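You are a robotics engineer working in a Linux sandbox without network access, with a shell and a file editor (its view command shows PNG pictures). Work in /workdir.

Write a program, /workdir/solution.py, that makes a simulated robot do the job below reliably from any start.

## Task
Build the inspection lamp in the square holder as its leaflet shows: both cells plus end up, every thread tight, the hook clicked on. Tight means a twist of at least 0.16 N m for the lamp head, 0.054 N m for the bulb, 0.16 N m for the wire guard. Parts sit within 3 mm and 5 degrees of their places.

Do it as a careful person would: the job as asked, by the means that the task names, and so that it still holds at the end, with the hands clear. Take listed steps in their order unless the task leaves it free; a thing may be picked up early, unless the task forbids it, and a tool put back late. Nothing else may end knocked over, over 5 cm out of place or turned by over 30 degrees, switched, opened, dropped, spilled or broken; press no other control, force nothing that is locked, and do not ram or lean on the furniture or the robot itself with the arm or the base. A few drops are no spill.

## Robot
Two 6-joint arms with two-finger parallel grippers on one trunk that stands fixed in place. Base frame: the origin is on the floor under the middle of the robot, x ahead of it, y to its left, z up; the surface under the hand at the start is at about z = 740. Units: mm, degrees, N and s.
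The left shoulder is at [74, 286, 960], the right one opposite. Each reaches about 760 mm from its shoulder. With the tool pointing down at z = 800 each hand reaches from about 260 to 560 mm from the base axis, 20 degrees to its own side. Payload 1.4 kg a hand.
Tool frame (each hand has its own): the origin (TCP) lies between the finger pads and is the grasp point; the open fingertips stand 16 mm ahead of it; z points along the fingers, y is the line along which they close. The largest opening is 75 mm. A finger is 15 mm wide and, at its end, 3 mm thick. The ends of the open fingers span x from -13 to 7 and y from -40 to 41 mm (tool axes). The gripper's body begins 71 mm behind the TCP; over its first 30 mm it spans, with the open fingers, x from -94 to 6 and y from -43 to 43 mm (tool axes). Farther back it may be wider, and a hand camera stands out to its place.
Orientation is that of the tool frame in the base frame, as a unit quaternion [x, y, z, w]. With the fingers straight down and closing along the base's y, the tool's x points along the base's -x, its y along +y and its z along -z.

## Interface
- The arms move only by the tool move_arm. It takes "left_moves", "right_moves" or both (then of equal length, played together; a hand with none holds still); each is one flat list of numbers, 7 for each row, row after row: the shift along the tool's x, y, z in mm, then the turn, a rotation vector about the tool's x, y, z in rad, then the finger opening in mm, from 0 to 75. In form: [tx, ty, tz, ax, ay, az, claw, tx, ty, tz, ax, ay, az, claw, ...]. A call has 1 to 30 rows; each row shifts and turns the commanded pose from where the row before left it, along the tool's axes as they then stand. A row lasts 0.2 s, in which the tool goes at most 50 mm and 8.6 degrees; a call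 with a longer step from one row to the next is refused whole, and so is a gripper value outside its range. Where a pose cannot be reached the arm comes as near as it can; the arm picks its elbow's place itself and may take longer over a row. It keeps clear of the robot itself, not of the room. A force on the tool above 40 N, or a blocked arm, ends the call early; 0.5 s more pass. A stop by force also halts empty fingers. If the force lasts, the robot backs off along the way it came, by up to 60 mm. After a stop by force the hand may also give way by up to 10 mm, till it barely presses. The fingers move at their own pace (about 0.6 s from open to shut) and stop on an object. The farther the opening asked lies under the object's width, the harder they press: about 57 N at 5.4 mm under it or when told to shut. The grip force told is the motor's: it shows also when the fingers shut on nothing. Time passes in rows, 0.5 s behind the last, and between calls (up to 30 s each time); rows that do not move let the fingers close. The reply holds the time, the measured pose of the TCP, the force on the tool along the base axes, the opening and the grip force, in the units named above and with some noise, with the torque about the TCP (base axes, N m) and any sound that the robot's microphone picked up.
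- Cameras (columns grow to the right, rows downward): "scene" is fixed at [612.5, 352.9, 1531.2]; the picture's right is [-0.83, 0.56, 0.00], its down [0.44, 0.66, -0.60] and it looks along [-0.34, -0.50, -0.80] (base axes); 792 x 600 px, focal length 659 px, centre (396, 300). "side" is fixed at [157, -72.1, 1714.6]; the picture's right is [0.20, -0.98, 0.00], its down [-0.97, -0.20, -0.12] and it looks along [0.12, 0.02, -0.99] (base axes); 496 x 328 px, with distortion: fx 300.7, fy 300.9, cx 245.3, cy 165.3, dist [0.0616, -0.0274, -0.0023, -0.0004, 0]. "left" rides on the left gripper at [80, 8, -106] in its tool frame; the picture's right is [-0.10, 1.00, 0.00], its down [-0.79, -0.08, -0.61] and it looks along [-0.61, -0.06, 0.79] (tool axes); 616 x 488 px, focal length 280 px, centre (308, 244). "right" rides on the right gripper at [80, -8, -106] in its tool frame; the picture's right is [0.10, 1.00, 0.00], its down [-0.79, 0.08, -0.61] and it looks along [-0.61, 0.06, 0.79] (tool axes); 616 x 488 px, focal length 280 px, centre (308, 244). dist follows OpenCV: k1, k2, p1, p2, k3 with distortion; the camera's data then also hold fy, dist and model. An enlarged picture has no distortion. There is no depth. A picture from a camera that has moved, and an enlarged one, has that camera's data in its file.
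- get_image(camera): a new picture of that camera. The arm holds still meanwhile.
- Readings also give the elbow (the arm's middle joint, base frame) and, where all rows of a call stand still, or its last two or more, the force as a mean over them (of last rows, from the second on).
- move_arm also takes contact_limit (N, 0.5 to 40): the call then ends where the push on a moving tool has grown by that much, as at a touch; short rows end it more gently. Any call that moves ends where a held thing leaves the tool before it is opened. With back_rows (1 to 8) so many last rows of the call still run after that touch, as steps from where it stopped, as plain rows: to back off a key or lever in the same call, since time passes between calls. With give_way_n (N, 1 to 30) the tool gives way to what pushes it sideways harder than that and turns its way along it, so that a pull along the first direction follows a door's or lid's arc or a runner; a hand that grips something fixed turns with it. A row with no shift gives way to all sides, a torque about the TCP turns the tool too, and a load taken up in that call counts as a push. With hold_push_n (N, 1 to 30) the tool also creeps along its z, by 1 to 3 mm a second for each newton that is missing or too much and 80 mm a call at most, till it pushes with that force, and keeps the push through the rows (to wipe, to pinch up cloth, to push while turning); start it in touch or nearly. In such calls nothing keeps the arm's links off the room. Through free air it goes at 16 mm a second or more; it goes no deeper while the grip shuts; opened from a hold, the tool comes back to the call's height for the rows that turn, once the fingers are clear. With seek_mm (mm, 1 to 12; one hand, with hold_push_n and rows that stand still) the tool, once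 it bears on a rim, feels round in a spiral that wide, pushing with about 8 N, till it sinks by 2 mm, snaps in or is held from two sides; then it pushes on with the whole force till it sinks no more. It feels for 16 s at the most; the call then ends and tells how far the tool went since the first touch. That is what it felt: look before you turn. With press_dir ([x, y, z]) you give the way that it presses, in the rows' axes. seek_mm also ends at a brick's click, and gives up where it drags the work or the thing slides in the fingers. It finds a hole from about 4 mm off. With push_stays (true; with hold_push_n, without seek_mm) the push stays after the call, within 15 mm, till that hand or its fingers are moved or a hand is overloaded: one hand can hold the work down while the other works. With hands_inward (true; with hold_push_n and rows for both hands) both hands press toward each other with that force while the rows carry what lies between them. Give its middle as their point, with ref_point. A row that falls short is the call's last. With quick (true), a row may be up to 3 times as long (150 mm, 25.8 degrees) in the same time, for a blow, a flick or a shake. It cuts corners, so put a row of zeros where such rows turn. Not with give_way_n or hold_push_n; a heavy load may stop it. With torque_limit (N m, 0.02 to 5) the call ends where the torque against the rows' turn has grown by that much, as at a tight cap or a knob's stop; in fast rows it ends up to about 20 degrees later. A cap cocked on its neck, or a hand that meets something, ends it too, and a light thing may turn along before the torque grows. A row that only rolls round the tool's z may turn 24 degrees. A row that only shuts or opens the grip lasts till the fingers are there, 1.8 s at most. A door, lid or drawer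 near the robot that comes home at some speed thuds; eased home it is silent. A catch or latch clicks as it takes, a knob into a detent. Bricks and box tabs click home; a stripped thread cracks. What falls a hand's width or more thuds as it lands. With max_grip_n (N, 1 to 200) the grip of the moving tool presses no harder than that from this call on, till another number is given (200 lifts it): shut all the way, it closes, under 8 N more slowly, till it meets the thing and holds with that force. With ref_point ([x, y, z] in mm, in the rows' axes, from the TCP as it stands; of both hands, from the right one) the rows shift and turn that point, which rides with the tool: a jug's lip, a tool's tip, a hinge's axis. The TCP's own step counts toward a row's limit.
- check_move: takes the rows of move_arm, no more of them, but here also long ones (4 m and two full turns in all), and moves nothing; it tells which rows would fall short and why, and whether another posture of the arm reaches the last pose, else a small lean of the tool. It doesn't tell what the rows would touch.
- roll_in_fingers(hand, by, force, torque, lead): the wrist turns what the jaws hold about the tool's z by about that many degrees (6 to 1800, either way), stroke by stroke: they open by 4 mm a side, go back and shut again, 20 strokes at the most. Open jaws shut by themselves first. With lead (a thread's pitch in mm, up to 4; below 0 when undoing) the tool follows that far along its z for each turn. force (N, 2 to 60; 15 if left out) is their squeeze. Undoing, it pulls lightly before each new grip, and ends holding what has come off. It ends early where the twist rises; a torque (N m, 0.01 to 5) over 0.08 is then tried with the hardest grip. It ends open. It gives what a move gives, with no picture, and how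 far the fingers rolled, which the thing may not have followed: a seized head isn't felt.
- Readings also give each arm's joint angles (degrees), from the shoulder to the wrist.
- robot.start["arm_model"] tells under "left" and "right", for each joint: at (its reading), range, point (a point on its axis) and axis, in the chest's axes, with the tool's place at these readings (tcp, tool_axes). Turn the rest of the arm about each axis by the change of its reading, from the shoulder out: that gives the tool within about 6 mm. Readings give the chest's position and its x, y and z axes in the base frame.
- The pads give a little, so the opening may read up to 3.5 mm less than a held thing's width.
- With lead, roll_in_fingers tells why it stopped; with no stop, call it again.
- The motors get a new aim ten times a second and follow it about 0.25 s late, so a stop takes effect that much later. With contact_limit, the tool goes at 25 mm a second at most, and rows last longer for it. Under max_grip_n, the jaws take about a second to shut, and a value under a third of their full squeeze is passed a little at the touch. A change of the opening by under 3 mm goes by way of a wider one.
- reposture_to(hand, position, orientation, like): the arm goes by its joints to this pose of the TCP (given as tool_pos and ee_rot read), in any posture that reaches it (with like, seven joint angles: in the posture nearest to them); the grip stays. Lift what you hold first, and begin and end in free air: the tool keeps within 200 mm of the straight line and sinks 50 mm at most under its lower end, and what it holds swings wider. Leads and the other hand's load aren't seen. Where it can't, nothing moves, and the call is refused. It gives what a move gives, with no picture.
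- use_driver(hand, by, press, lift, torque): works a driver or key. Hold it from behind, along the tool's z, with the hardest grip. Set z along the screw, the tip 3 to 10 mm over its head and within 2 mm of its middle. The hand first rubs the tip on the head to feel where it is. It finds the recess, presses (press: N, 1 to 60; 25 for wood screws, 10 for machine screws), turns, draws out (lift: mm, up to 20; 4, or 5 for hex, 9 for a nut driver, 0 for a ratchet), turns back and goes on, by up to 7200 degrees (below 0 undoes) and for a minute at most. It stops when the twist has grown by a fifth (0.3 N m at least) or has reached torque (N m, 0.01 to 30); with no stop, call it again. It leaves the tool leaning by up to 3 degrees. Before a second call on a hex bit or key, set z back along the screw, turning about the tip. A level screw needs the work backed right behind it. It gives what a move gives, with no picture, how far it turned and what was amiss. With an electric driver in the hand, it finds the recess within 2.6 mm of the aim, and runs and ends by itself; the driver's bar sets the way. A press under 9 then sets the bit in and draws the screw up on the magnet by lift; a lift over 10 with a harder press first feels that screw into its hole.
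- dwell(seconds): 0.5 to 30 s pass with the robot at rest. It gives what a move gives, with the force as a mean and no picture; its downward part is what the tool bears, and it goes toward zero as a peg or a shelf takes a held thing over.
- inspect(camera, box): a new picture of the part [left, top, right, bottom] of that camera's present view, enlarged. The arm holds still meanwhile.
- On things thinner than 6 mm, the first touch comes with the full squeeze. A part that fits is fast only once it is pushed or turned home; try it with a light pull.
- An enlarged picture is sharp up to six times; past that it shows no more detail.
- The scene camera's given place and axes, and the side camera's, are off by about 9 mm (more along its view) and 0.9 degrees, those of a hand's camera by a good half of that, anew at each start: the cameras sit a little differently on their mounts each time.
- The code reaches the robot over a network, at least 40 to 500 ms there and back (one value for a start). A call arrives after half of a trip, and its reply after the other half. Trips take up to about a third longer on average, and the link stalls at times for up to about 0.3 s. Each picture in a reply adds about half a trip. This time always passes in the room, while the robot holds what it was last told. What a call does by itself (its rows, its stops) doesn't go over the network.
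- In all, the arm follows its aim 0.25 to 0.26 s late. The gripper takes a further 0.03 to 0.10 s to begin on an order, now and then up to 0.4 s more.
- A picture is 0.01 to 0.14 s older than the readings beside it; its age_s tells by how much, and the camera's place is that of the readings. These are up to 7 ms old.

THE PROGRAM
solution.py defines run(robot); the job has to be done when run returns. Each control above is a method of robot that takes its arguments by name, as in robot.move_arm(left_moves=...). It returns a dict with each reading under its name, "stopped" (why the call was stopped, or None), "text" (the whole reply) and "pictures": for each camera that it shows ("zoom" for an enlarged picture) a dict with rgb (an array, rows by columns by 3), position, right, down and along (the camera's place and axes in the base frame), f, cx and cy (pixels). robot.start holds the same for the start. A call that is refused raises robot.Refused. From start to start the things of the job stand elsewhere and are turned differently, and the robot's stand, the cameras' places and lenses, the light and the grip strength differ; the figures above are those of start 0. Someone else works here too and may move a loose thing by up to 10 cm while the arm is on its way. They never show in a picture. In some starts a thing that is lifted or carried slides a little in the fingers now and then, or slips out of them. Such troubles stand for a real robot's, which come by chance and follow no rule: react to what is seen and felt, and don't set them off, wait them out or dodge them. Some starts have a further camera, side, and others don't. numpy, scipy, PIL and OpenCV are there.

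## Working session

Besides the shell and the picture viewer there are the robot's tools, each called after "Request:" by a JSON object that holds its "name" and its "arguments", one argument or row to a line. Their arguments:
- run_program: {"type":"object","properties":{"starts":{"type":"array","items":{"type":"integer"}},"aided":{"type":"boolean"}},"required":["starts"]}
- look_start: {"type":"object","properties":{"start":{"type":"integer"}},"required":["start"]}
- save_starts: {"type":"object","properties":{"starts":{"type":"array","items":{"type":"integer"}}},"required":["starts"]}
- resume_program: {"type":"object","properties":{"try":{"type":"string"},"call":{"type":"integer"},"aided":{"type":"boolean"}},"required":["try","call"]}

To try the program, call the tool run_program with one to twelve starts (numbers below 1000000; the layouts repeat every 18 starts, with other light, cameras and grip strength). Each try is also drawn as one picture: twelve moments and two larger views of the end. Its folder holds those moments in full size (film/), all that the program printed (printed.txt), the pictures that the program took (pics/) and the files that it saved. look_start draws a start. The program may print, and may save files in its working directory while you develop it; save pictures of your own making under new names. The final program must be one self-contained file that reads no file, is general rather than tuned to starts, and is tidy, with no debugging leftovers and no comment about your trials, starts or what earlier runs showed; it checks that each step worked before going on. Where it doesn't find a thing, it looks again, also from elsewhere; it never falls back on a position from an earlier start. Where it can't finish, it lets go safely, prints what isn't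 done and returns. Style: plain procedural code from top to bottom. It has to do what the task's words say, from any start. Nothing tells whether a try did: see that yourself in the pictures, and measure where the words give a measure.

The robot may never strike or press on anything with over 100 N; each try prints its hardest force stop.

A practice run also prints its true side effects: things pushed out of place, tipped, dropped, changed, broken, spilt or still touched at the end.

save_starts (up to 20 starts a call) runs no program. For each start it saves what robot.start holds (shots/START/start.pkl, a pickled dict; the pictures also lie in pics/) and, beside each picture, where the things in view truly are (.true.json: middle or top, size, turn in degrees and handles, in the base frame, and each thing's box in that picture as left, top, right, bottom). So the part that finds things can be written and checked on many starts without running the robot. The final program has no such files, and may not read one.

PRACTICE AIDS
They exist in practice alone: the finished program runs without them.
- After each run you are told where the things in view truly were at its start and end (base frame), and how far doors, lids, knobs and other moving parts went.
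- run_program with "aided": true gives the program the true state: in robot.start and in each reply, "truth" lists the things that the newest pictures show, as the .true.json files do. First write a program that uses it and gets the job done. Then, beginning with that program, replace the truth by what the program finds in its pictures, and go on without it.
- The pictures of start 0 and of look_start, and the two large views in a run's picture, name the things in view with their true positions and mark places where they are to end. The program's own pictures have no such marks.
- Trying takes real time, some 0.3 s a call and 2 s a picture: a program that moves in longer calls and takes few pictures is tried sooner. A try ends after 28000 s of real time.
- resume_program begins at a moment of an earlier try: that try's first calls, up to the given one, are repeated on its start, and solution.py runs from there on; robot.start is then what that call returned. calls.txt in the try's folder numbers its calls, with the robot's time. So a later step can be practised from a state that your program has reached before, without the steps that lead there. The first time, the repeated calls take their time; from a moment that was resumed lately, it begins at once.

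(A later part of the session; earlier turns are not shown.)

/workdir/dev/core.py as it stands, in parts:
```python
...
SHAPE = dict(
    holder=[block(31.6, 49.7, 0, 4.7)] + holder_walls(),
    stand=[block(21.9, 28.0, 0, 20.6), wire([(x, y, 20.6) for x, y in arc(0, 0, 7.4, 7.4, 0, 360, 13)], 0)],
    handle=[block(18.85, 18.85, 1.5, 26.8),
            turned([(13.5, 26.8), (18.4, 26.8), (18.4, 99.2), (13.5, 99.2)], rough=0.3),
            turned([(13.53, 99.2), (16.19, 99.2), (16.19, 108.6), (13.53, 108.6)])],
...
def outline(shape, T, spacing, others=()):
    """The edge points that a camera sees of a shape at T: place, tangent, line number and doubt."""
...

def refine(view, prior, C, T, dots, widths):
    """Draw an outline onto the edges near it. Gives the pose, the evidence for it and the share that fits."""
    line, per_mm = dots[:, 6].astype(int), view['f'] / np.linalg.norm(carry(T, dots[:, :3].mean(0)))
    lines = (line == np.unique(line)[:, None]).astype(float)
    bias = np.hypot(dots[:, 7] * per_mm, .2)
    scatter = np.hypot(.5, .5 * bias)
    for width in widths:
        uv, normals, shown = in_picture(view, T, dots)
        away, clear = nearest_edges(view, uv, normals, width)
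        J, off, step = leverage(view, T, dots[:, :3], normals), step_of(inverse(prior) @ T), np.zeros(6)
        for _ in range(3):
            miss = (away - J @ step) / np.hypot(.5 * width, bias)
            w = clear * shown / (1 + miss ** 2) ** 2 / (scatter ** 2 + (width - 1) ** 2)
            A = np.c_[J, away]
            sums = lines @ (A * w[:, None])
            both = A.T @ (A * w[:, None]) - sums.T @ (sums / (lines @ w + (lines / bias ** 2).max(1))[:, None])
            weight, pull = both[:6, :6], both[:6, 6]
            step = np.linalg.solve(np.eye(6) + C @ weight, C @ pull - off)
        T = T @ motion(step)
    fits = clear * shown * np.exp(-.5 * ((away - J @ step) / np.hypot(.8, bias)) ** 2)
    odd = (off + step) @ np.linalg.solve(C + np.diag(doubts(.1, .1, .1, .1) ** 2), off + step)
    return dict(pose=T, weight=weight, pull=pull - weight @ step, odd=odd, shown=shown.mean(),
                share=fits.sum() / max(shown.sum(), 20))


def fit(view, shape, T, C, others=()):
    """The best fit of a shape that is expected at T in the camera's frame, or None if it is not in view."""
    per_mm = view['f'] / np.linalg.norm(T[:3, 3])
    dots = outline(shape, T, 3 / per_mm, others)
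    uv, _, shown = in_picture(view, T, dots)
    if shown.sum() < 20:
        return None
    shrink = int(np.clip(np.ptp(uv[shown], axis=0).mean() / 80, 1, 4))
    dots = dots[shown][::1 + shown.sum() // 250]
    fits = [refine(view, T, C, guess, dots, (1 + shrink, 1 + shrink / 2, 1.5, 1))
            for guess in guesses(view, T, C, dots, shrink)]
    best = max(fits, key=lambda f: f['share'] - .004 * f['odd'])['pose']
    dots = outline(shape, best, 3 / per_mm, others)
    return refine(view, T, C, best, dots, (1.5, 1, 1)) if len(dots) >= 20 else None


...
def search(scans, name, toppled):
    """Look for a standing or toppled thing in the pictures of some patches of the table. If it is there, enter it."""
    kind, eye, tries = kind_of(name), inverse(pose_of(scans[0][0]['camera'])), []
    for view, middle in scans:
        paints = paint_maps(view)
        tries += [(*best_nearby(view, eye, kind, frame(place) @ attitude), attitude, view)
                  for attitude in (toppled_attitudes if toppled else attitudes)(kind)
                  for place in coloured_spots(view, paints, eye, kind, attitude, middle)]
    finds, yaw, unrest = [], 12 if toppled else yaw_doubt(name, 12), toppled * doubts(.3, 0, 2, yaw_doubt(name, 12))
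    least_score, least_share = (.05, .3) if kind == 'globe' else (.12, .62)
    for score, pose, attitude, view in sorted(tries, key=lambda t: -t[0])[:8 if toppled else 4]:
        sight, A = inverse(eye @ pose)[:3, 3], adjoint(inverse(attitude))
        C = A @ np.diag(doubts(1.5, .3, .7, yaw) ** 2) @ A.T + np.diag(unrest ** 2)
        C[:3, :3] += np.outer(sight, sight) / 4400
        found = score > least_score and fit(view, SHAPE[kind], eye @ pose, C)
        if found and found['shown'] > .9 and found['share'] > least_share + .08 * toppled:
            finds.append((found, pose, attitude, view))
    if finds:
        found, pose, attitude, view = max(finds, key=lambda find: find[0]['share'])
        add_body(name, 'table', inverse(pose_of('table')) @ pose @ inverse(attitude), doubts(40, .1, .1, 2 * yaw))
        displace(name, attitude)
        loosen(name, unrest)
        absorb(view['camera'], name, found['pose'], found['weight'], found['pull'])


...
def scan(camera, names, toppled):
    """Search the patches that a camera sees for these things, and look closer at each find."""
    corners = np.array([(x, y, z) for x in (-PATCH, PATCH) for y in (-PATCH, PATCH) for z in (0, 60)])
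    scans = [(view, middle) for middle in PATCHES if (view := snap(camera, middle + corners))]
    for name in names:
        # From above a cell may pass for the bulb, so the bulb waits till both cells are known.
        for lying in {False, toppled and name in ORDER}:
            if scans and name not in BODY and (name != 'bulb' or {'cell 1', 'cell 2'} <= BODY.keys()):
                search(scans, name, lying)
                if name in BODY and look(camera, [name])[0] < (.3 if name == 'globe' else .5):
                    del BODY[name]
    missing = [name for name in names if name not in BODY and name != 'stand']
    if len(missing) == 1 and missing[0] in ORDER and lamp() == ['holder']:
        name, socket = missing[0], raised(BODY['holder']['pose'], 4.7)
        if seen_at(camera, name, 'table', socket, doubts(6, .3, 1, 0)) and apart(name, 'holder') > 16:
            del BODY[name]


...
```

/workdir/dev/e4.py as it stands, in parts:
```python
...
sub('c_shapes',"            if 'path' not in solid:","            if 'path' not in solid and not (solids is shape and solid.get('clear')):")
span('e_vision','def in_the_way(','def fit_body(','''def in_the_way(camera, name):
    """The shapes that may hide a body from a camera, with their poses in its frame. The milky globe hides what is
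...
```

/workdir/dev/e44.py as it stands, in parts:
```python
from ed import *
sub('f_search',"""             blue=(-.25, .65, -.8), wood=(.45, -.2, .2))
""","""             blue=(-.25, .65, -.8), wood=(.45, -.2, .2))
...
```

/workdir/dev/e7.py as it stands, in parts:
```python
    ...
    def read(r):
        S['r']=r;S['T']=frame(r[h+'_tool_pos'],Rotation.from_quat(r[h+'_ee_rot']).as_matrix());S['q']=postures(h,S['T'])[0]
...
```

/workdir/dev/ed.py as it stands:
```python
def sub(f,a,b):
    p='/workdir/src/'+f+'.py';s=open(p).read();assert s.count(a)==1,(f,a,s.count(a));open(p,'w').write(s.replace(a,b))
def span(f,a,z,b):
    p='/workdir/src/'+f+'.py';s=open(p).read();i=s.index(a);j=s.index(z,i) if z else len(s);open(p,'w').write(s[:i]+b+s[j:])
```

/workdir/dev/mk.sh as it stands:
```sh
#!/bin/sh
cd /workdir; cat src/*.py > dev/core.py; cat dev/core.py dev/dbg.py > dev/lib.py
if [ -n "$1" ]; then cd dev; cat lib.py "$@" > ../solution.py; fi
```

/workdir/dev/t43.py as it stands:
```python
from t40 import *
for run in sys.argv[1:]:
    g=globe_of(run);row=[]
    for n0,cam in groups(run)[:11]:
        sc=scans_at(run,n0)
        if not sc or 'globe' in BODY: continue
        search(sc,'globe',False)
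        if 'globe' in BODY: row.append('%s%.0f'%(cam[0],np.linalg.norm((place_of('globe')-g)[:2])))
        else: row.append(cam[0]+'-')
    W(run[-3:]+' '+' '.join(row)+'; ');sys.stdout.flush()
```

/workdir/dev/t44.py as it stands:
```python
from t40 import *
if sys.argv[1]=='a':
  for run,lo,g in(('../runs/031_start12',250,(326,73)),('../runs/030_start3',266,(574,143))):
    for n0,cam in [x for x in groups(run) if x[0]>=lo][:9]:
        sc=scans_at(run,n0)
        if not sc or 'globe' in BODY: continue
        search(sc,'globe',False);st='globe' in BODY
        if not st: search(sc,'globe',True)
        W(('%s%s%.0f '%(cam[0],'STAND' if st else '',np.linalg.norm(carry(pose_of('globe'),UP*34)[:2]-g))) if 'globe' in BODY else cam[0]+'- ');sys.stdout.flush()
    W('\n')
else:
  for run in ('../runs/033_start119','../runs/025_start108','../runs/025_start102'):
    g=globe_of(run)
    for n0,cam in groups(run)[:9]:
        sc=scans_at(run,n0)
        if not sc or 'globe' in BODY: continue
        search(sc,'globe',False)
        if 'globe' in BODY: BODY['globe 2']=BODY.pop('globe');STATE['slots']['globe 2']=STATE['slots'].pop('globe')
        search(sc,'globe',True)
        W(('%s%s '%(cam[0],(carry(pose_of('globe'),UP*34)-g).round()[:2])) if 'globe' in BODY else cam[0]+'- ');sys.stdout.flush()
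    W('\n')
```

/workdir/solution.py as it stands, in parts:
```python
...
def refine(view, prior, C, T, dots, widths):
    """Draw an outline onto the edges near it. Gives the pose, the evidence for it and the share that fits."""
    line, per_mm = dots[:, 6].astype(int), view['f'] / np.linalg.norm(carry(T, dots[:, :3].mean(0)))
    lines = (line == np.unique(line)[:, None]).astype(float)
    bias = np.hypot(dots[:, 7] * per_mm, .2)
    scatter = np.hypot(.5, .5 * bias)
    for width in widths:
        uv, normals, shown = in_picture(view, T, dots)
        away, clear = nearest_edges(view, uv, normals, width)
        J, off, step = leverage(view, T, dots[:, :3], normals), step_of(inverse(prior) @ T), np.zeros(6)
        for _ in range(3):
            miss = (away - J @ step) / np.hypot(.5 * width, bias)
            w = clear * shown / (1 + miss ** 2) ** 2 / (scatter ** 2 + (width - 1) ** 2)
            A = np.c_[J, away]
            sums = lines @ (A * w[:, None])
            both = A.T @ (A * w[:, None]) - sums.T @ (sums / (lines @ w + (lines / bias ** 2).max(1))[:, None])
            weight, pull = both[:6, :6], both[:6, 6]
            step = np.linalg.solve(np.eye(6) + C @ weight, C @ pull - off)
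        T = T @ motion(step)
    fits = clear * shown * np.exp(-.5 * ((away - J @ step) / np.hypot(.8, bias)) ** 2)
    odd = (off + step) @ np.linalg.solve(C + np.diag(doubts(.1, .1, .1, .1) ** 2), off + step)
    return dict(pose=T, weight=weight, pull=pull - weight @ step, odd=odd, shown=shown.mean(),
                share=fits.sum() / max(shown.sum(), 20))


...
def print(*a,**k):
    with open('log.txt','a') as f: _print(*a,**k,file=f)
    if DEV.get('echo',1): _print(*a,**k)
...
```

```bash
cd /workdir/dev; export OMP_NUM_THREADS=1 OPENBLAS_NUM_THREADS=1
echo BEFORE; python3 t44.py a; python3 t44.py b
cat > e91.py <<'EOF'
from ed import *
sub('e_vision',"def refine(view, prior, C, T, dots, widths):","def refine(view, prior, C, T, dots, widths, faint):")
sub('e_vision',"    fits = clear * shown * np.exp(","    fits = np.minimum(1, clear * (1 + faint)) * shown * np.exp(")
sub('e_vision',"    per_mm = view['f'] / np.linalg.norm(T[:3, 3])\n    dots = outline(shape, T, 3 / per_mm, others)\n    uv,","    per_mm, faint = view['f'] / np.linalg.norm(T[:3, 3]), shape is SHAPE['globe']\n    dots = outline(shape, T, 3 / per_mm, others)\n    uv,")
sub('e_vision',"(1 + shrink, 1 + shrink / 2, 1.5, 1))","(1 + shrink, 1 + shrink / 2, 1.5, 1), faint)")
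sub('e_vision',"(1.5, 1, 1)) if","(1.5, 1, 1), faint) if")
sub('f_search',"(.05, .3) if kind","(.05, .35) if kind")
sub('i_find',"(.3 if name == 'globe' else .5)","(.35 if name == 'globe' else .5)")
EOF
python3 e91.py; ./mk.sh; echo AFTER; python3 t43.py ../runs/033_start119 ../runs/034_start125 ../runs/034_start144 ../runs/025_start108 ../runs/025_start102; echo; python3 t44.py a; python3 t44.py b
```

```text
BEFORE
s3 l3 l- r4 r- r2 r- lSTAND14 l4 
s22 l22 l- r22 r22 r- r21 l23 l329 
s- l- l- r- r- r- r- l- l- 
s- l- l- r- r- r- r- l- l- 
s- l- l- r- r- r- r- 
AFTER
119 s18 l10 l- r12 r11 r9 r9 l10 l8 s12 l11; 125 s6; 144 s8; 108 s8 l- l- r- r- r8 r8 l10 l10 l- s9; 102 s5 l- l3 r4 r5 r4 r3; 
s3 l3 l- r4 r- r2 r- lSTAND14 l4 
s22 l22 l- r22 r22 r- r21 l23 l329 
s- l- l- r- r- r- r- l- l- 
s- l- l- r- r- r- r- l- l- 
s- l- l- r- r- r- r- 
```

```bash
cd /workdir/dev; cat > e92.py <<'EOF'
from ed import *
sub('e_vision','''Gives the pose, the evidence for it and the share that fits."""''','''Gives the pose, the evidence for it and the share that fits;
    for a faint thing, weaker edges count toward that share."""''')
EOF
python3 e92.py; ./mk.sh; cd /workdir; cat src/*.py > solution.py; python3 -c "
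import ast;s=open('solution.py').read();ast.parse(s);print(len(s.split(chr(10))),max(map(len,s.split(chr(10)))))"; grep -n -i "truth\|open(\|pickle\|DEV\|trial\|start [0-9]\|debug" solution.py; grep -n "print(" solution.py; md5sum solution.py; df -h /workdir | tail -1
```

```text
1568 119
1545:                print(f'{name}: {trouble}')
1559:        print('The lamp is built.')
1561:        print(f'The lamp is not finished; {trouble}.')
1567:        print(f'The hand is not parked: {trouble}.')
e00673f1222c466e14904ddb3e19b822  solution.py
/dev/vda        252G   33G   49G  41% /
```

Request:
{"name": "run_program", "arguments": {
  "starts": [145,146,147,148,149,150,151,152,153,154,155,156],
  "aided": false
}}

```text
start 145: the program ran to its end; ended at 843 s after 438 calls; force stops 0; side effects: none; picture: runs/035_start145/film.png
truly, at the start (base frame, mm): lamp handle middle [615.0, -159.0, 794.0], turned -99.0 degrees; dry cell middle [467.0, 193.0, 765.0], turned 132.0 degrees; dry cell middle [520.0, 156.0, 765.0], turned -168.0 degrees; reflector middle [504.0, -155.0, 748.0], turned 143.0 degrees; lamp globe middle [390.0, 130.0, 774.0], turned 169.0 degrees; lamp head middle [592.0, 4.0, 758.0], turned -125.0 degrees; bulb middle [576.0, 114.0, 765.0], turned -117.0 degrees; wire guard middle [510.0, -233.0, 783.0], turned 78.0 degrees; swivel hook middle [424.0, -134.0, 767.0], turned 23.0 degrees; black thumb nut middle [465.0, 419.0, 876.0], turned -90.0 degrees; gearbox cover middle [465.0, 480.0, 858.0], turned -90.0 degrees; yellow patch lead middle [395.0, -507.0, 743.0]; red scrap tray middle [365.0, 300.0, 752.0], turned -87.0 degrees; yellow banana plug middle [541.0, -429.0, 747.0], turned 90.0 degrees; yellow banana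 plug middle [541.0, -585.0, 747.0], turned 90.0 degrees; stripped gear middle [515.0, 315.0, 754.0], turned -90.0 degrees
truly, at the end (base frame, mm): lamp handle middle [465.0, -60.0, 799.0], turned -89.0 degrees; dry cell middle [466.0, -60.0, 828.0], turned 107.0 degrees; dry cell middle [465.0, -61.0, 778.0], turned 177.0 degrees; reflector middle [465.0, -60.0, 875.0], turned 123.0 degrees; lamp globe middle [465.0, -60.0, 901.0], turned 144.0 degrees; lamp head middle [465.0, -60.0, 863.0], turned -137.0 degrees; bulb middle [465.0, -60.0, 894.0], turned -115.0 degrees; wire guard middle [465.0, -60.0, 911.0], turned 98.0 degrees; swivel hook middle [465.0, -60.0, 975.0], turned 28.0 degrees; black thumb nut middle [465.0, 419.0, 876.0], turned -90.0 degrees; gearbox cover middle [465.0, 480.0, 858.0], turned -90.0 degrees; yellow patch lead middle [395.0, -507.0, 743.0]; red scrap tray middle [365.0, 300.0, 752.0], turned -87.0 degrees; yellow banana plug middle [541.0, -429.0, 747.0], turned 90.0 degrees; yellow banana plug middle [541.0, -585.0, 747.0], turned 90.0 degrees; stripped gear middle [515.0, 315.0, 754.0], turned -90.0 degrees
The lamp is built.

start 146: the program ran to its end; ended at 961 s after 461 calls; force stops 0; side effects: none; picture: runs/035_start146/film.png
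truly, at the start (base frame, mm): lamp handle middle [512.0, 73.0, 794.0], turned 173.0 degrees; dry cell middle [368.0, 212.0, 765.0], turned -126.0 degrees; dry cell middle [198.0, 49.0, 765.0], turned -1.0 degrees; reflector middle [414.0, 61.0, 748.0], turned 21.0 degrees; lamp globe middle [298.0, -37.0, 774.0], turned -79.0 degrees; lamp head middle [222.0, -28.0, 758.0], turned 168.0 degrees; bulb middle [376.0, -179.0, 765.0], turned -60.0 degrees; wire guard middle [460.0, -126.0, 783.0], turned -45.0 degrees; swivel hook middle [355.0, 92.0, 767.0], turned 71.0 degrees; red scrap tray middle [265.0, 300.0, 752.0], turned -87.0 degrees; stripped gear middle [415.0, 315.0, 754.0], turned -90.0 degrees; black thumb nut middle [365.0, 419.0, 876.0], turned -90.0 degrees; yellow banana plug middle [441.0, -429.0, 747.0], turned 90.0 degrees; gearbox cover middle [365.0, 480.0, 858.0], turned -90.0 degrees; lamp leaflet middle [671.0, -59.0, 873.0], turned -93.0 degrees; yellow patch lead middle [295.0, -507.0, 743.0]
truly, at the end (base frame, mm): lamp handle middle [365.0, -60.0, 799.0], turned -179.0 degrees; dry cell middle [366.0, -60.0, 828.0], turned -145.0 degrees; dry cell middle [365.0, -59.0, 778.0], turned -38.0 degrees; reflector middle [366.0, -60.0, 875.0], turned 3.0 degrees; lamp globe middle [366.0, -60.0, 901.0], turned -104.0 degrees; lamp head middle [365.0, -60.0, 863.0], turned 60.0 degrees; bulb middle [365.0, -60.0, 893.0], turned -71.0 degrees; wire guard middle [365.0, -60.0, 911.0], turned -60.0 degrees; swivel hook middle [365.0, -60.0, 975.0], turned 56.0 degrees; black thumb nut middle [365.0, 419.0, 876.0], turned -90.0 degrees; gearbox cover middle [365.0, 480.0, 858.0], turned -90.0 degrees; yellow patch lead middle [295.0,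 -507.0, 743.0]; red scrap tray middle [265.0, 300.0, 752.0], turned -87.0 degrees; stripped gear middle [415.0, 315.0, 754.0], turned -90.0 degrees; yellow banana plug middle [441.0, -429.0, 747.0], turned 90.0 degrees; yellow banana plug middle [441.0, -585.0, 747.0], turned 90.0 degrees
The lamp is built.

start 147: the program ran to its end; ended at 934 s after 459 calls; force stops 0; side effects: none; picture: runs/035_start147/film.png
truly, at the start (base frame, mm): lamp handle middle [616.0, 17.0, 794.0], turned 124.0 degrees; dry cell middle [473.0, 178.0, 765.0], turned 125.0 degrees; dry cell middle [337.0, 282.0, 765.0], turned -18.0 degrees; reflector middle [624.0, -58.0, 748.0], turned -37.0 degrees; lamp globe middle [343.0, -129.0, 774.0], turned 108.0 degrees; lamp head middle [602.0, 229.0, 758.0], turned 12.0 degrees; bulb middle [560.0, 115.0, 765.0], turned -147.0 degrees; wire guard middle [463.0, -115.0, 783.0], turned -123.0 degrees; swivel hook middle [321.0, 167.0, 767.0], turned -174.0 degrees; yellow patch lead middle [395.0, -407.0, 743.0]; yellow banana plug middle [541.0, -485.0, 747.0], turned 90.0 degrees; yellow banana plug middle [541.0, -329.0, 747.0], turned 90.0 degrees; blue banana plug middle [541.0, -532.0, 747.0], turned 90.0 degrees; red scrap tray middle [365.0, 400.0, 752.0], turned -87.0 degrees; black thumb nut middle [465.0, 519.0, 876.0], turned -90.0 degrees; stripped gear middle [515.0, 415.0, 754.0], turned -90.0 degrees
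truly, at the end (base frame, mm): lamp handle middle [465.0, 40.0, 799.0], turned 91.0 degrees; dry cell middle [464.0, 40.0, 778.0], turned 119.0 degrees; dry cell middle [465.0, 40.0, 828.0], turned -15.0 degrees; reflector middle [465.0, 41.0, 875.0], turned 10.0 degrees; lamp globe middle [465.0, 40.0, 901.0], turned 132.0 degrees; lamp head middle [465.0, 40.0, 863.0], turned -13.0 degrees; bulb middle [465.0, 40.0, 894.0], turned -156.0 degrees; wire guard middle [465.0, 40.0, 911.0], turned -150.0 degrees; swivel hook middle [465.0, 40.0, 975.0], turned 111.0 degrees; black thumb nut middle [465.0, 519.0, 876.0], turned -90.0 degrees; gearbox cover middle [465.0, 580.0, 858.0], turned -90.0 degrees; red scrap tray middle [365.0, 400.0, 752.0], turned -87.0 degrees; yellow patch lead middle [395.0, -407.0, 743.0]; stripped gear middle [515.0, 415.0, 754.0], turned -90.0 degrees; yellow banana plug middle [541.0, -485.0, 747.0], turned 90.0 degrees; blue banana plug middle [541.0, -532.0, 747.0], turned 90.0 degrees
reflector: the reflector is not where it was
The lamp is built.

start 148: the program ran to its end; ended at 920 s after 450 calls; force stops 0; side effects: none; picture: runs/035_start148/film.png
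truly, at the start (base frame, mm): lamp handle middle [505.0, 114.0, 794.0], turned -39.0 degrees; dry cell middle [439.0, 179.0, 765.0], turned 102.0 degrees; dry cell middle [342.0, 167.0, 765.0], turned -22.0 degrees; reflector middle [385.0, 33.0, 748.0], turned 121.0 degrees; lamp globe middle [577.0, 115.0, 774.0], turned -115.0 degrees; lamp head middle [511.0, 205.0, 758.0], turned -2.0 degrees; bulb middle [580.0, -119.0, 765.0], turned -171.0 degrees; wire guard middle [371.0, -201.0, 783.0], turned 2.0 degrees; swivel hook middle [498.0, -125.0, 767.0], turned 55.0 degrees; red scrap tray middle [415.0, 350.0, 752.0], turned -87.0 degrees; black thumb nut middle [515.0, 469.0, 876.0], turned -90.0 degrees; stripped gear middle [565.0, 365.0, 754.0], turned -90.0 degrees; gearbox cover middle [515.0, 530.0, 858.0], turned -90.0 degrees; yellow patch lead middle [445.0, -457.0, 743.0]
truly, at the end (base frame, mm): lamp handle middle [515.0, -10.0, 799.0], turned -89.0 degrees; dry cell middle [515.0, -10.0, 778.0], turned 79.0 degrees; dry cell middle [515.0, -10.0, 828.0], turned -45.0 degrees; reflector middle [515.0, -9.0, 875.0], turned 128.0 degrees; lamp globe middle [516.0, -10.0, 901.0], turned -128.0 degrees; lamp head middle [515.0, -10.0, 863.0], turned -22.0 degrees; bulb middle [515.0, -10.0, 893.0], turned -137.0 degrees; wire guard middle [515.0, -10.0, 911.0], turned 27.0 degrees; swivel hook middle [515.0, -10.0, 975.0], turned 64.0 degrees; black thumb nut middle [515.0, 469.0, 876.0], turned -90.0 degrees; gearbox cover middle [515.0, 530.0, 858.0], turned -90.0 degrees; red scrap tray middle [415.0, 350.0, 752.0], turned -87.0 degrees; yellow patch lead middle [445.0, -457.0, 743.0]; stripped gear middle [565.0, 365.0, 754.0], turned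 -90.0 degrees; yellow banana plug middle [591.0, -379.0, 747.0], turned 90.0 degrees; yellow banana plug middle [591.0, -535.0, 747.0], turned 90.0 degrees
The lamp is built.

start 149: the program ran to its end; ended at 871 s after 427 calls; force stops 0; side effects: none; picture: runs/035_start149/film.png
truly, at the start (base frame, mm): lamp handle middle [553.0, -60.0, 794.0], turned 105.0 degrees; dry cell middle [528.0, 260.0, 765.0], turned -35.0 degrees; dry cell middle [477.0, 81.0, 765.0], turned 101.0 degrees; reflector middle [457.0, 212.0, 748.0], turned 93.0 degrees; lamp globe middle [364.0, -57.0, 774.0], turned 55.0 degrees; lamp head middle [540.0, 11.0, 758.0], turned -91.0 degrees; bulb middle [297.0, -28.0, 765.0], turned -23.0 degrees; wire guard middle [552.0, -140.0, 783.0], turned -77.0 degrees; swivel hook middle [346.0, 38.0, 767.0], turned -167.0 degrees; red scrap tray middle [315.0, 350.0, 752.0], turned -87.0 degrees; stripped gear middle [465.0, 365.0, 754.0], turned -90.0 degrees; black thumb nut middle [415.0, 469.0, 876.0], turned -90.0 degrees; gearbox cover middle [415.0, 530.0, 858.0], turned -90.0 degrees; yellow banana plug middle [491.0, -379.0, 747.0], turned 90.0 degrees; yellow patch lead middle [345.0, -457.0, 743.0]; lamp leaflet middle [722.0, 27.0, 873.0], turned -89.0 degrees
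truly, at the end (base frame, mm): lamp handle middle [415.0, -10.0, 799.0], turned 91.0 degrees; dry cell middle [415.0, -10.0, 778.0], turned -70.0 degrees; dry cell middle [415.0, -10.0, 828.0], turned 90.0 degrees; reflector middle [414.0, -9.0, 875.0], turned 61.0 degrees; lamp globe middle [415.0, -9.0, 901.0], turned 57.0 degrees; lamp head middle [415.0, -10.0, 863.0], turned -100.0 degrees; bulb middle [415.0, -10.0, 893.0], turned -10.0 degrees; wire guard middle [415.0, -10.0, 911.0], turned -57.0 degrees; swivel hook middle [415.0, -10.0, 975.0], turned -175.0 degrees; black thumb nut middle [415.0, 469.0, 876.0], turned -90.0 degrees; gearbox cover middle [415.0, 530.0, 858.0], turned -90.0 degrees; yellow patch lead middle [345.0, -457.0, 743.0]; red scrap tray middle [315.0, 350.0, 752.0], turned -87.0 degrees; stripped gear middle [465.0, 365.0, 754.0], turned -90.0 degrees; yellow banana plug middle [491.0, -379.0, 747.0], turned 90.0 degrees; yellow banana plug middle [491.0, -535.0, 747.0], turned 90.0 degrees
The lamp is built.

start 150: the program ran to its end; ended at 979 s after 427 calls; force stops 0; side effects: none; picture: runs/035_start150/film.png
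truly, at the start (base frame, mm): lamp handle middle [328.0, -26.0, 794.0], turned -160.0 degrees; dry cell middle [553.0, 98.0, 765.0], turned -24.0 degrees; dry cell middle [268.0, 108.0, 765.0], turned 45.0 degrees; reflector middle [382.0, -193.0, 748.0], turned 151.0 degrees; lamp globe middle [485.0, 71.0, 774.0], turned -111.0 degrees; lamp head middle [373.0, 77.0, 758.0], turned 108.0 degrees; bulb middle [534.0, -188.0, 765.0], turned 56.0 degrees; wire guard middle [498.0, -331.0, 783.0], turned 72.0 degrees; swivel hook middle [343.0, -315.0, 767.0], turned 102.0 degrees; red scrap tray middle [315.0, 250.0, 752.0], turned -87.0 degrees; black thumb nut middle [415.0, 369.0, 876.0], turned -90.0 degrees; stripped gear middle [465.0, 265.0, 754.0], turned -90.0 degrees; yellow banana plug middle [491.0, -479.0, 747.0], turned 90.0 degrees; gearbox cover middle [415.0, 430.0, 858.0], turned -90.0 degrees; lamp leaflet middle [717.0, -92.0, 873.0], turned -86.0 degrees; yellow patch lead middle [345.0, -557.0, 743.0]
truly, at the end (base frame, mm): lamp handle middle [415.0, -110.0, 799.0], turned -179.0 degrees; dry cell middle [416.0, -110.0, 778.0], turned -11.0 degrees; dry cell middle [416.0, -110.0, 828.0], turned 12.0 degrees; reflector middle [415.0, -110.0, 875.0], turned 149.0 degrees; lamp globe middle [415.0, -109.0, 901.0], turned -125.0 degrees; lamp head middle [415.0, -110.0, 863.0], turned 87.0 degrees; bulb middle [415.0, -110.0, 894.0], turned 73.0 degrees; wire guard middle [415.0, -110.0, 911.0], turned 133.0 degrees; swivel hook middle [415.0, -110.0, 975.0], turned 173.0 degrees; gearbox cover middle [415.0, 430.0, 858.0], turned -90.0 degrees; black thumb nut middle [415.0, 369.0, 876.0], turned -90.0 degrees; yellow patch lead middle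 [345.0, -557.0, 743.0]; yellow banana plug middle [491.0, -479.0, 747.0], turned 90.0 degrees; red scrap tray middle [315.0, 250.0, 752.0], turned -87.0 degrees; yellow banana plug middle [491.0, -635.0, 747.0], turned 90.0 degrees; stripped gear middle [465.0, 265.0, 754.0], turned -90.0 degrees
The lamp is built.

start 151: the program ran to its end; ended at 1056 s after 485 calls; force stops 0; side effects: none; picture: runs/035_start151/film.png
truly, at the start (base frame, mm): lamp handle middle [417.0, 110.0, 794.0], turned 83.0 degrees; dry cell middle [336.0, 116.0, 765.0], turned 164.0 degrees; dry cell middle [206.0, 20.0, 765.0], turned 28.0 degrees; reflector middle [518.0, -36.0, 748.0], turned -107.0 degrees; lamp globe middle [483.0, -102.0, 774.0], turned 19.0 degrees; lamp head middle [542.0, 193.0, 758.0], turned 48.0 degrees; bulb middle [374.0, 46.0, 765.0], turned -161.0 degrees; wire guard middle [371.0, -218.0, 783.0], turned -75.0 degrees; swivel hook middle [204.0, -203.0, 767.0], turned 37.0 degrees; red scrap tray middle [265.0, 300.0, 752.0], turned -87.0 degrees; stripped gear middle [415.0, 315.0, 754.0], turned -90.0 degrees; yellow banana plug middle [441.0, -429.0, 747.0], turned 90.0 degrees; lamp leaflet middle [652.0, -94.0, 873.0], turned -89.0 degrees; gearbox cover middle [365.0, 480.0, 858.0], turned -90.0 degrees; yellow patch lead middle [295.0, -507.0, 743.0]
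truly, at the end (base frame, mm): lamp handle middle [365.0, -60.0, 799.0], turned 91.0 degrees; dry cell middle [365.0, -59.0, 778.0], turned 147.0 degrees; reflector middle [364.0, -60.0, 875.0], turned -83.0 degrees; lamp globe middle [365.0, -60.0, 901.0], turned 24.0 degrees; lamp head middle [365.0, -60.0, 863.0], turned 12.0 degrees; bulb middle [365.0, -60.0, 893.0], turned 170.0 degrees; wire guard middle [365.0, -60.0, 911.0], turned -62.0 degrees; swivel hook middle [365.0, -60.0, 975.0], turned 1.0 degrees; black thumb nut middle [365.0, 419.0, 876.0], turned -90.0 degrees; gearbox cover middle [365.0, 480.0, 858.0], turned -90.0 degrees; yellow patch lead middle [295.0, -507.0, 743.0]; red scrap tray middle [265.0, 300.0, 752.0], turned -87.0 degrees; yellow banana plug middle [441.0, -429.0, 747.0], turned 90.0 degrees; stripped gear middle [415.0, 315.0, 754.0], turned -90.0 degrees; yellow banana plug middle [441.0, -585.0, 747.0], turned 90.0 degrees; blue banana plug middle [441.0, -632.0, 747.0], turned 90.0 degrees
The lamp is built.

start 152: the program ran to its end; ended at 918 s after 474 calls; force stops 0; side effects: none; picture: runs/035_start152/film.png
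truly, at the start (base frame, mm): lamp handle middle [608.0, 22.0, 794.0], turned 121.0 degrees; dry cell middle [576.0, 301.0, 765.0], turned 142.0 degrees; dry cell middle [392.0, 150.0, 765.0], turned -137.0 degrees; reflector middle [388.0, 251.0, 748.0], turned 9.0 degrees; lamp globe middle [551.0, -67.0, 774.0], turned 129.0 degrees; lamp head middle [614.0, 115.0, 758.0], turned 149.0 degrees; bulb middle [515.0, 100.0, 770.0], turned 75.0 degrees; wire guard middle [465.0, -70.0, 783.0], turned 72.0 degrees; swivel hook middle [390.0, -105.0, 767.0], turned 133.0 degrees; red scrap tray middle [415.0, 450.0, 752.0], turned -87.0 degrees; yellow patch lead middle [445.0, -357.0, 743.0]; yellow banana plug middle [591.0, -279.0, 747.0], turned 90.0 degrees; stripped gear middle [565.0, 465.0, 754.0], turned -90.0 degrees; black thumb nut middle [515.0, 569.0, 876.0], turned -90.0 degrees; lamp leaflet middle [800.0, 153.0, 873.0], turned -99.0 degrees
truly, at the end (base frame, mm): lamp handle middle [515.0, 90.0, 799.0], turned 91.0 degrees; dry cell middle [516.0, 90.0, 828.0], turned -133.0 degrees; reflector middle [515.0, 89.0, 875.0], turned -7.0 degrees; lamp globe middle [515.0, 89.0, 901.0], turned 122.0 degrees; lamp head middle [515.0, 90.0, 863.0], turned -156.0 degrees; bulb middle [515.0, 90.0, 893.0], turned 76.0 degrees; wire guard middle [515.0, 90.0, 911.0], turned 113.0 degrees; swivel hook middle [515.0, 90.0, 975.0], turned 159.0 degrees; red scrap tray middle [415.0, 450.0, 752.0], turned -87.0 degrees; black thumb nut middle [515.0, 569.0, 876.0], turned -90.0 degrees; yellow patch lead middle [445.0, -357.0, 743.0]; gearbox cover middle [515.0, 630.0, 858.0], turned -90.0 degrees; stripped gear middle [565.0, 465.0, 754.0], turned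 -90.0 degrees; yellow banana plug middle [591.0, -435.0, 747.0], turned 90.0 degrees; blue banana plug middle [591.0, -482.0, 747.0], turned 90.0 degrees; yellow banana plug middle [591.0, -279.0, 747.0], turned 90.0 degrees
handle: the bulb cannot be taken out of the holder
The lamp is built.

start 153: the program ran to its end; ended at 897 s after 453 calls; force stops 0; side effects: none; picture: runs/035_start153/film.png
truly, at the start (base frame, mm): lamp handle middle [266.0, -167.0, 794.0], turned 120.0 degrees; dry cell middle [427.0, 319.0, 765.0], turned 114.0 degrees; dry cell middle [411.0, 148.0, 765.0], turned -94.0 degrees; reflector middle [360.0, 187.0, 748.0], turned 93.0 degrees; lamp globe middle [488.0, -53.0, 774.0], turned 54.0 degrees; lamp head middle [362.0, -63.0, 758.0], turned -63.0 degrees; bulb middle [333.0, 52.0, 765.0], turned -117.0 degrees; wire guard middle [356.0, -165.0, 783.0], turned -171.0 degrees; swivel hook middle [510.0, 27.0, 767.0], turned 115.0 degrees; yellow banana plug middle [491.0, -329.0, 747.0], turned 90.0 degrees; red scrap tray middle [315.0, 400.0, 752.0], turned -87.0 degrees; yellow patch lead middle [345.0, -407.0, 743.0]; black thumb nut middle [415.0, 519.0, 876.0], turned -90.0 degrees; stripped gear middle [465.0, 415.0, 754.0], turned -90.0 degrees; lamp leaflet middle [682.0, 122.0, 873.0], turned -102.0 degrees
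truly, at the end (base frame, mm): lamp handle middle [415.0, 40.0, 799.0], turned 91.0 degrees; dry cell middle [415.0, 40.0, 828.0], turned 78.0 degrees; dry cell middle [415.0, 41.0, 778.0], turned -117.0 degrees; reflector middle [415.0, 39.0, 875.0], turned 76.0 degrees; lamp globe middle [415.0, 39.0, 901.0], turned 26.0 degrees; lamp head middle [415.0, 40.0, 863.0], turned -77.0 degrees; bulb middle [415.0, 40.0, 894.0], turned -100.0 degrees; wire guard middle [415.0, 40.0, 911.0], turned -160.0 degrees; swivel hook middle [415.0, 40.0, 975.0], turned 179.0 degrees; black thumb nut middle [415.0, 519.0, 876.0], turned -90.0 degrees; gearbox cover middle [415.0, 580.0, 858.0], turned -90.0 degrees; yellow patch lead middle [345.0, -407.0, 743.0]; red scrap tray middle [315.0, 400.0, 752.0], turned -87.0 degrees; yellow banana plug middle [491.0, -485.0, 747.0], turned 90.0 degrees; stripped gear middle [465.0, 415.0, 754.0], turned -90.0 degrees; blue banana plug middle [491.0, -532.0, 747.0], turned 90.0 degrees
cell 1: the cell 1 is not where it was
The lamp is built.

start 154: the program ran to its end; ended at 845 s after 427 calls; force stops 0; side effects: none; picture: runs/035_start154/film.png
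truly, at the start (base frame, mm): lamp handle middle [372.0, 10.0, 794.0], turned 3.0 degrees; dry cell middle [521.0, 170.0, 765.0], turned -137.0 degrees; dry cell middle [357.0, 134.0, 765.0], turned 157.0 degrees; reflector middle [294.0, -150.0, 748.0], turned -80.0 degrees; lamp globe middle [510.0, 62.0, 774.0], turned 15.0 degrees; lamp head middle [607.0, 127.0, 758.0], turned 135.0 degrees; bulb middle [456.0, -112.0, 765.0], turned -26.0 degrees; wire guard middle [532.0, -189.0, 783.0], turned -6.0 degrees; swivel hook middle [394.0, 60.0, 767.0], turned 3.0 degrees; red scrap tray middle [365.0, 350.0, 752.0], turned -87.0 degrees; black thumb nut middle [465.0, 469.0, 876.0], turned -90.0 degrees; stripped gear middle [515.0, 365.0, 754.0], turned -90.0 degrees; gearbox cover middle [465.0, 530.0, 858.0], turned -90.0 degrees; yellow banana plug middle [541.0, -379.0, 747.0], turned 90.0 degrees; yellow patch lead middle [395.0, -457.0, 743.0]
truly, at the end (base frame, mm): lamp handle middle [465.0, -10.0, 799.0], turned 1.0 degrees; dry cell middle [464.0, -10.0, 828.0], turned -156.0 degrees; dry cell middle [464.0, -10.0, 778.0], turned 136.0 degrees; reflector middle [465.0, -10.0, 875.0], turned -2.0 degrees; lamp globe middle [465.0, -9.0, 901.0], turned 56.0 degrees; lamp head middle [465.0, -10.0, 863.0], turned 117.0 degrees; bulb middle [465.0, -10.0, 894.0], turned -43.0 degrees; wire guard middle [465.0, -10.0, 911.0], turned 17.0 degrees; swivel hook middle [465.0, -10.0, 975.0], turned -9.0 degrees; black thumb nut middle [465.0, 469.0, 876.0], turned -90.0 degrees; gearbox cover middle [465.0, 530.0, 858.0], turned -90.0 degrees; red scrap tray middle [365.0, 350.0, 752.0], turned -87.0 degrees; yellow patch lead middle [395.0, -457.0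, 743.0]; stripped gear middle [515.0, 365.0, 754.0], turned -90.0 degrees; yellow banana plug middle [541.0, -379.0, 747.0], turned 90.0 degrees; yellow banana plug middle [541.0, -535.0, 747.0], turned 90.0 degrees
The lamp is built.

start 155: the program ran to its end; ended at 994 s after 414 calls; force stops 0; side effects: none; picture: runs/035_start155/film.png
truly, at the start (base frame, mm): lamp handle middle [344.0, 50.0, 794.0], turned 81.0 degrees; dry cell middle [399.0, 116.0, 765.0], turned 122.0 degrees; dry cell middle [251.0, -2.0, 765.0], turned -85.0 degrees; reflector middle [507.0, -106.0, 748.0], turned -143.0 degrees; lamp globe middle [462.0, -204.0, 774.0], turned -56.0 degrees; lamp head middle [269.0, -120.0, 758.0], turned 99.0 degrees; bulb middle [434.0, -5.0, 765.0], turned -90.0 degrees; wire guard middle [465.0, -307.0, 783.0], turned -47.0 degrees; swivel hook middle [371.0, -193.0, 767.0], turned -63.0 degrees; black thumb nut middle [365.0, 369.0, 876.0], turned -90.0 degrees; gearbox cover middle [365.0, 430.0, 858.0], turned -90.0 degrees; red scrap tray middle [265.0, 250.0, 752.0], turned -87.0 degrees; stripped gear middle [415.0, 265.0, 754.0], turned -90.0 degrees; lamp leaflet middle [662.0, -89.0, 873.0], turned -89.0 degrees; yellow banana plug middle [441.0, -479.0, 747.0], turned 90.0 degrees; gearbox leaflet middle [674.0, 430.0, 873.0], turned -90.0 degrees
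truly, at the end (base frame, mm): lamp handle middle [365.0, -110.0, 799.0], turned 91.0 degrees; dry cell middle [365.0, -109.0, 828.0], turned 106.0 degrees; dry cell middle [366.0, -110.0, 778.0], turned -145.0 degrees; reflector middle [365.0, -110.0, 875.0], turned -157.0 degrees; lamp globe middle [366.0, -110.0, 901.0], turned -19.0 degrees; lamp head middle [365.0, -110.0, 863.0], turned 52.0 degrees; bulb middle [365.0, -110.0, 893.0], turned -76.0 degrees; wire guard middle [365.0, -110.0, 911.0], turned -15.0 degrees; swivel hook middle [365.0, -110.0, 975.0], turned -130.0 degrees; gearbox cover middle [365.0, 430.0, 858.0], turned -90.0 degrees; black thumb nut middle [365.0, 369.0, 876.0], turned -90.0 degrees; yellow patch lead middle [295.0, -557.0, 743.0]; yellow banana plug middle [441.0, -479.0, 747.0], turned 90.0 degrees; red scrap tray middle [265.0, 250.0, 752.0], turned -87.0 degrees; stripped gear middle [415.0, 265.0, 754.0], turned -90.0 degrees; yellow banana plug middle [441.0, -635.0, 747.0], turned 90.0 degrees
The lamp is built.

start 156: the program ran to its end; ended at 925 s after 450 calls; force stops 0; side effects: none; picture: runs/035_start156/film.png
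truly, at the start (base frame, mm): lamp handle middle [429.0, 165.0, 794.0], turned -54.0 degrees; dry cell middle [461.0, 327.0, 765.0], turned 108.0 degrees; dry cell middle [364.0, 10.0, 765.0], turned -5.0 degrees; reflector middle [605.0, 6.0, 748.0], turned 179.0 degrees; lamp globe middle [573.0, -72.0, 774.0], turned 41.0 degrees; lamp head middle [587.0, 245.0, 758.0], turned 127.0 degrees; bulb middle [422.0, 229.0, 765.0], turned -72.0 degrees; wire guard middle [532.0, -169.0, 783.0], turned 164.0 degrees; swivel hook middle [432.0, -109.0, 767.0], turned -75.0 degrees; black thumb nut middle [465.0, 519.0, 876.0], turned -90.0 degrees; gearbox cover middle [465.0, 580.0, 858.0], turned -90.0 degrees; red scrap tray middle [365.0, 400.0, 752.0], turned -87.0 degrees; stripped gear middle [515.0, 415.0, 754.0], turned -90.0 degrees; yellow patch lead middle [395.0, -407.0, 743.0]; yellow banana plug middle [541.0, -329.0, 747.0], turned 90.0 degrees
truly, at the end (base frame, mm): lamp handle middle [465.0, 40.0, 799.0], turned -89.0 degrees; dry cell middle [466.0, 40.0, 828.0], turned 70.0 degrees; dry cell middle [465.0, 39.0, 778.0], turned -11.0 degrees; reflector middle [465.0, 40.0, 875.0], turned -169.0 degrees; lamp globe middle [465.0, 40.0, 901.0], turned 24.0 degrees; lamp head middle [465.0, 40.0, 863.0], turned 101.0 degrees; bulb middle [465.0, 40.0, 894.0], turned -92.0 degrees; wire guard middle [465.0, 40.0, 911.0], turned -173.0 degrees; swivel hook middle [465.0, 40.0, 975.0], turned -103.0 degrees; black thumb nut middle [465.0, 519.0, 876.0], turned -90.0 degrees; gearbox cover middle [465.0, 580.0, 858.0], turned -90.0 degrees; red scrap tray middle [365.0, 400.0, 752.0], turned -87.0 degrees; yellow patch lead middle [395.0, -407.0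, 743.0]; stripped gear middle [515.0, 415.0, 754.0], turned -90.0 degrees; yellow banana plug middle [541.0, -485.0, 747.0], turned 90.0 degrees; blue banana plug middle [541.0, -532.0, 747.0], turned 90.0 degrees
cell 1: the cell 1 is not where it was
The lamp is built.
```

```bash
cd /workdir; md5sum solution.py; ls runs/035_start151 runs/035_start151/film; ls runs/035_start151/pics | wc -l; for s in 147 152 153 156; do echo $s; cat runs/035_start$s/printed.txt; done; head -5 runs/035_start151/calls.txt | cut -c1-200
```

```text
e00673f1222c466e14904ddb3e19b822  solution.py
runs/035_start151:
calls.txt
film
film.png
pics
printed.txt
solution.py

runs/035_start151/film:
00_0s.png
01_34s.png
02_60s.png
03_106s.png
04_170s.png
05_252s.png
06_315s.png
07_447s.png
08_618s.png
09_811s.png
10_903s.png
11_1056s.png
396
147
reflector: the reflector is not where it was
The lamp is built.
152
handle: the bulb cannot be taken out of the holder
The lamp is built.
153
cell 1: the cell 1 is not where it was
The lamp is built.
156
cell 1: the cell 1 is not where it was
The lamp is built.
1 0.2 s inspect
2 5.1 s move_arm
3 5.4 s inspect
4 9.5 s move_arm
5 9.7 s get_image
```

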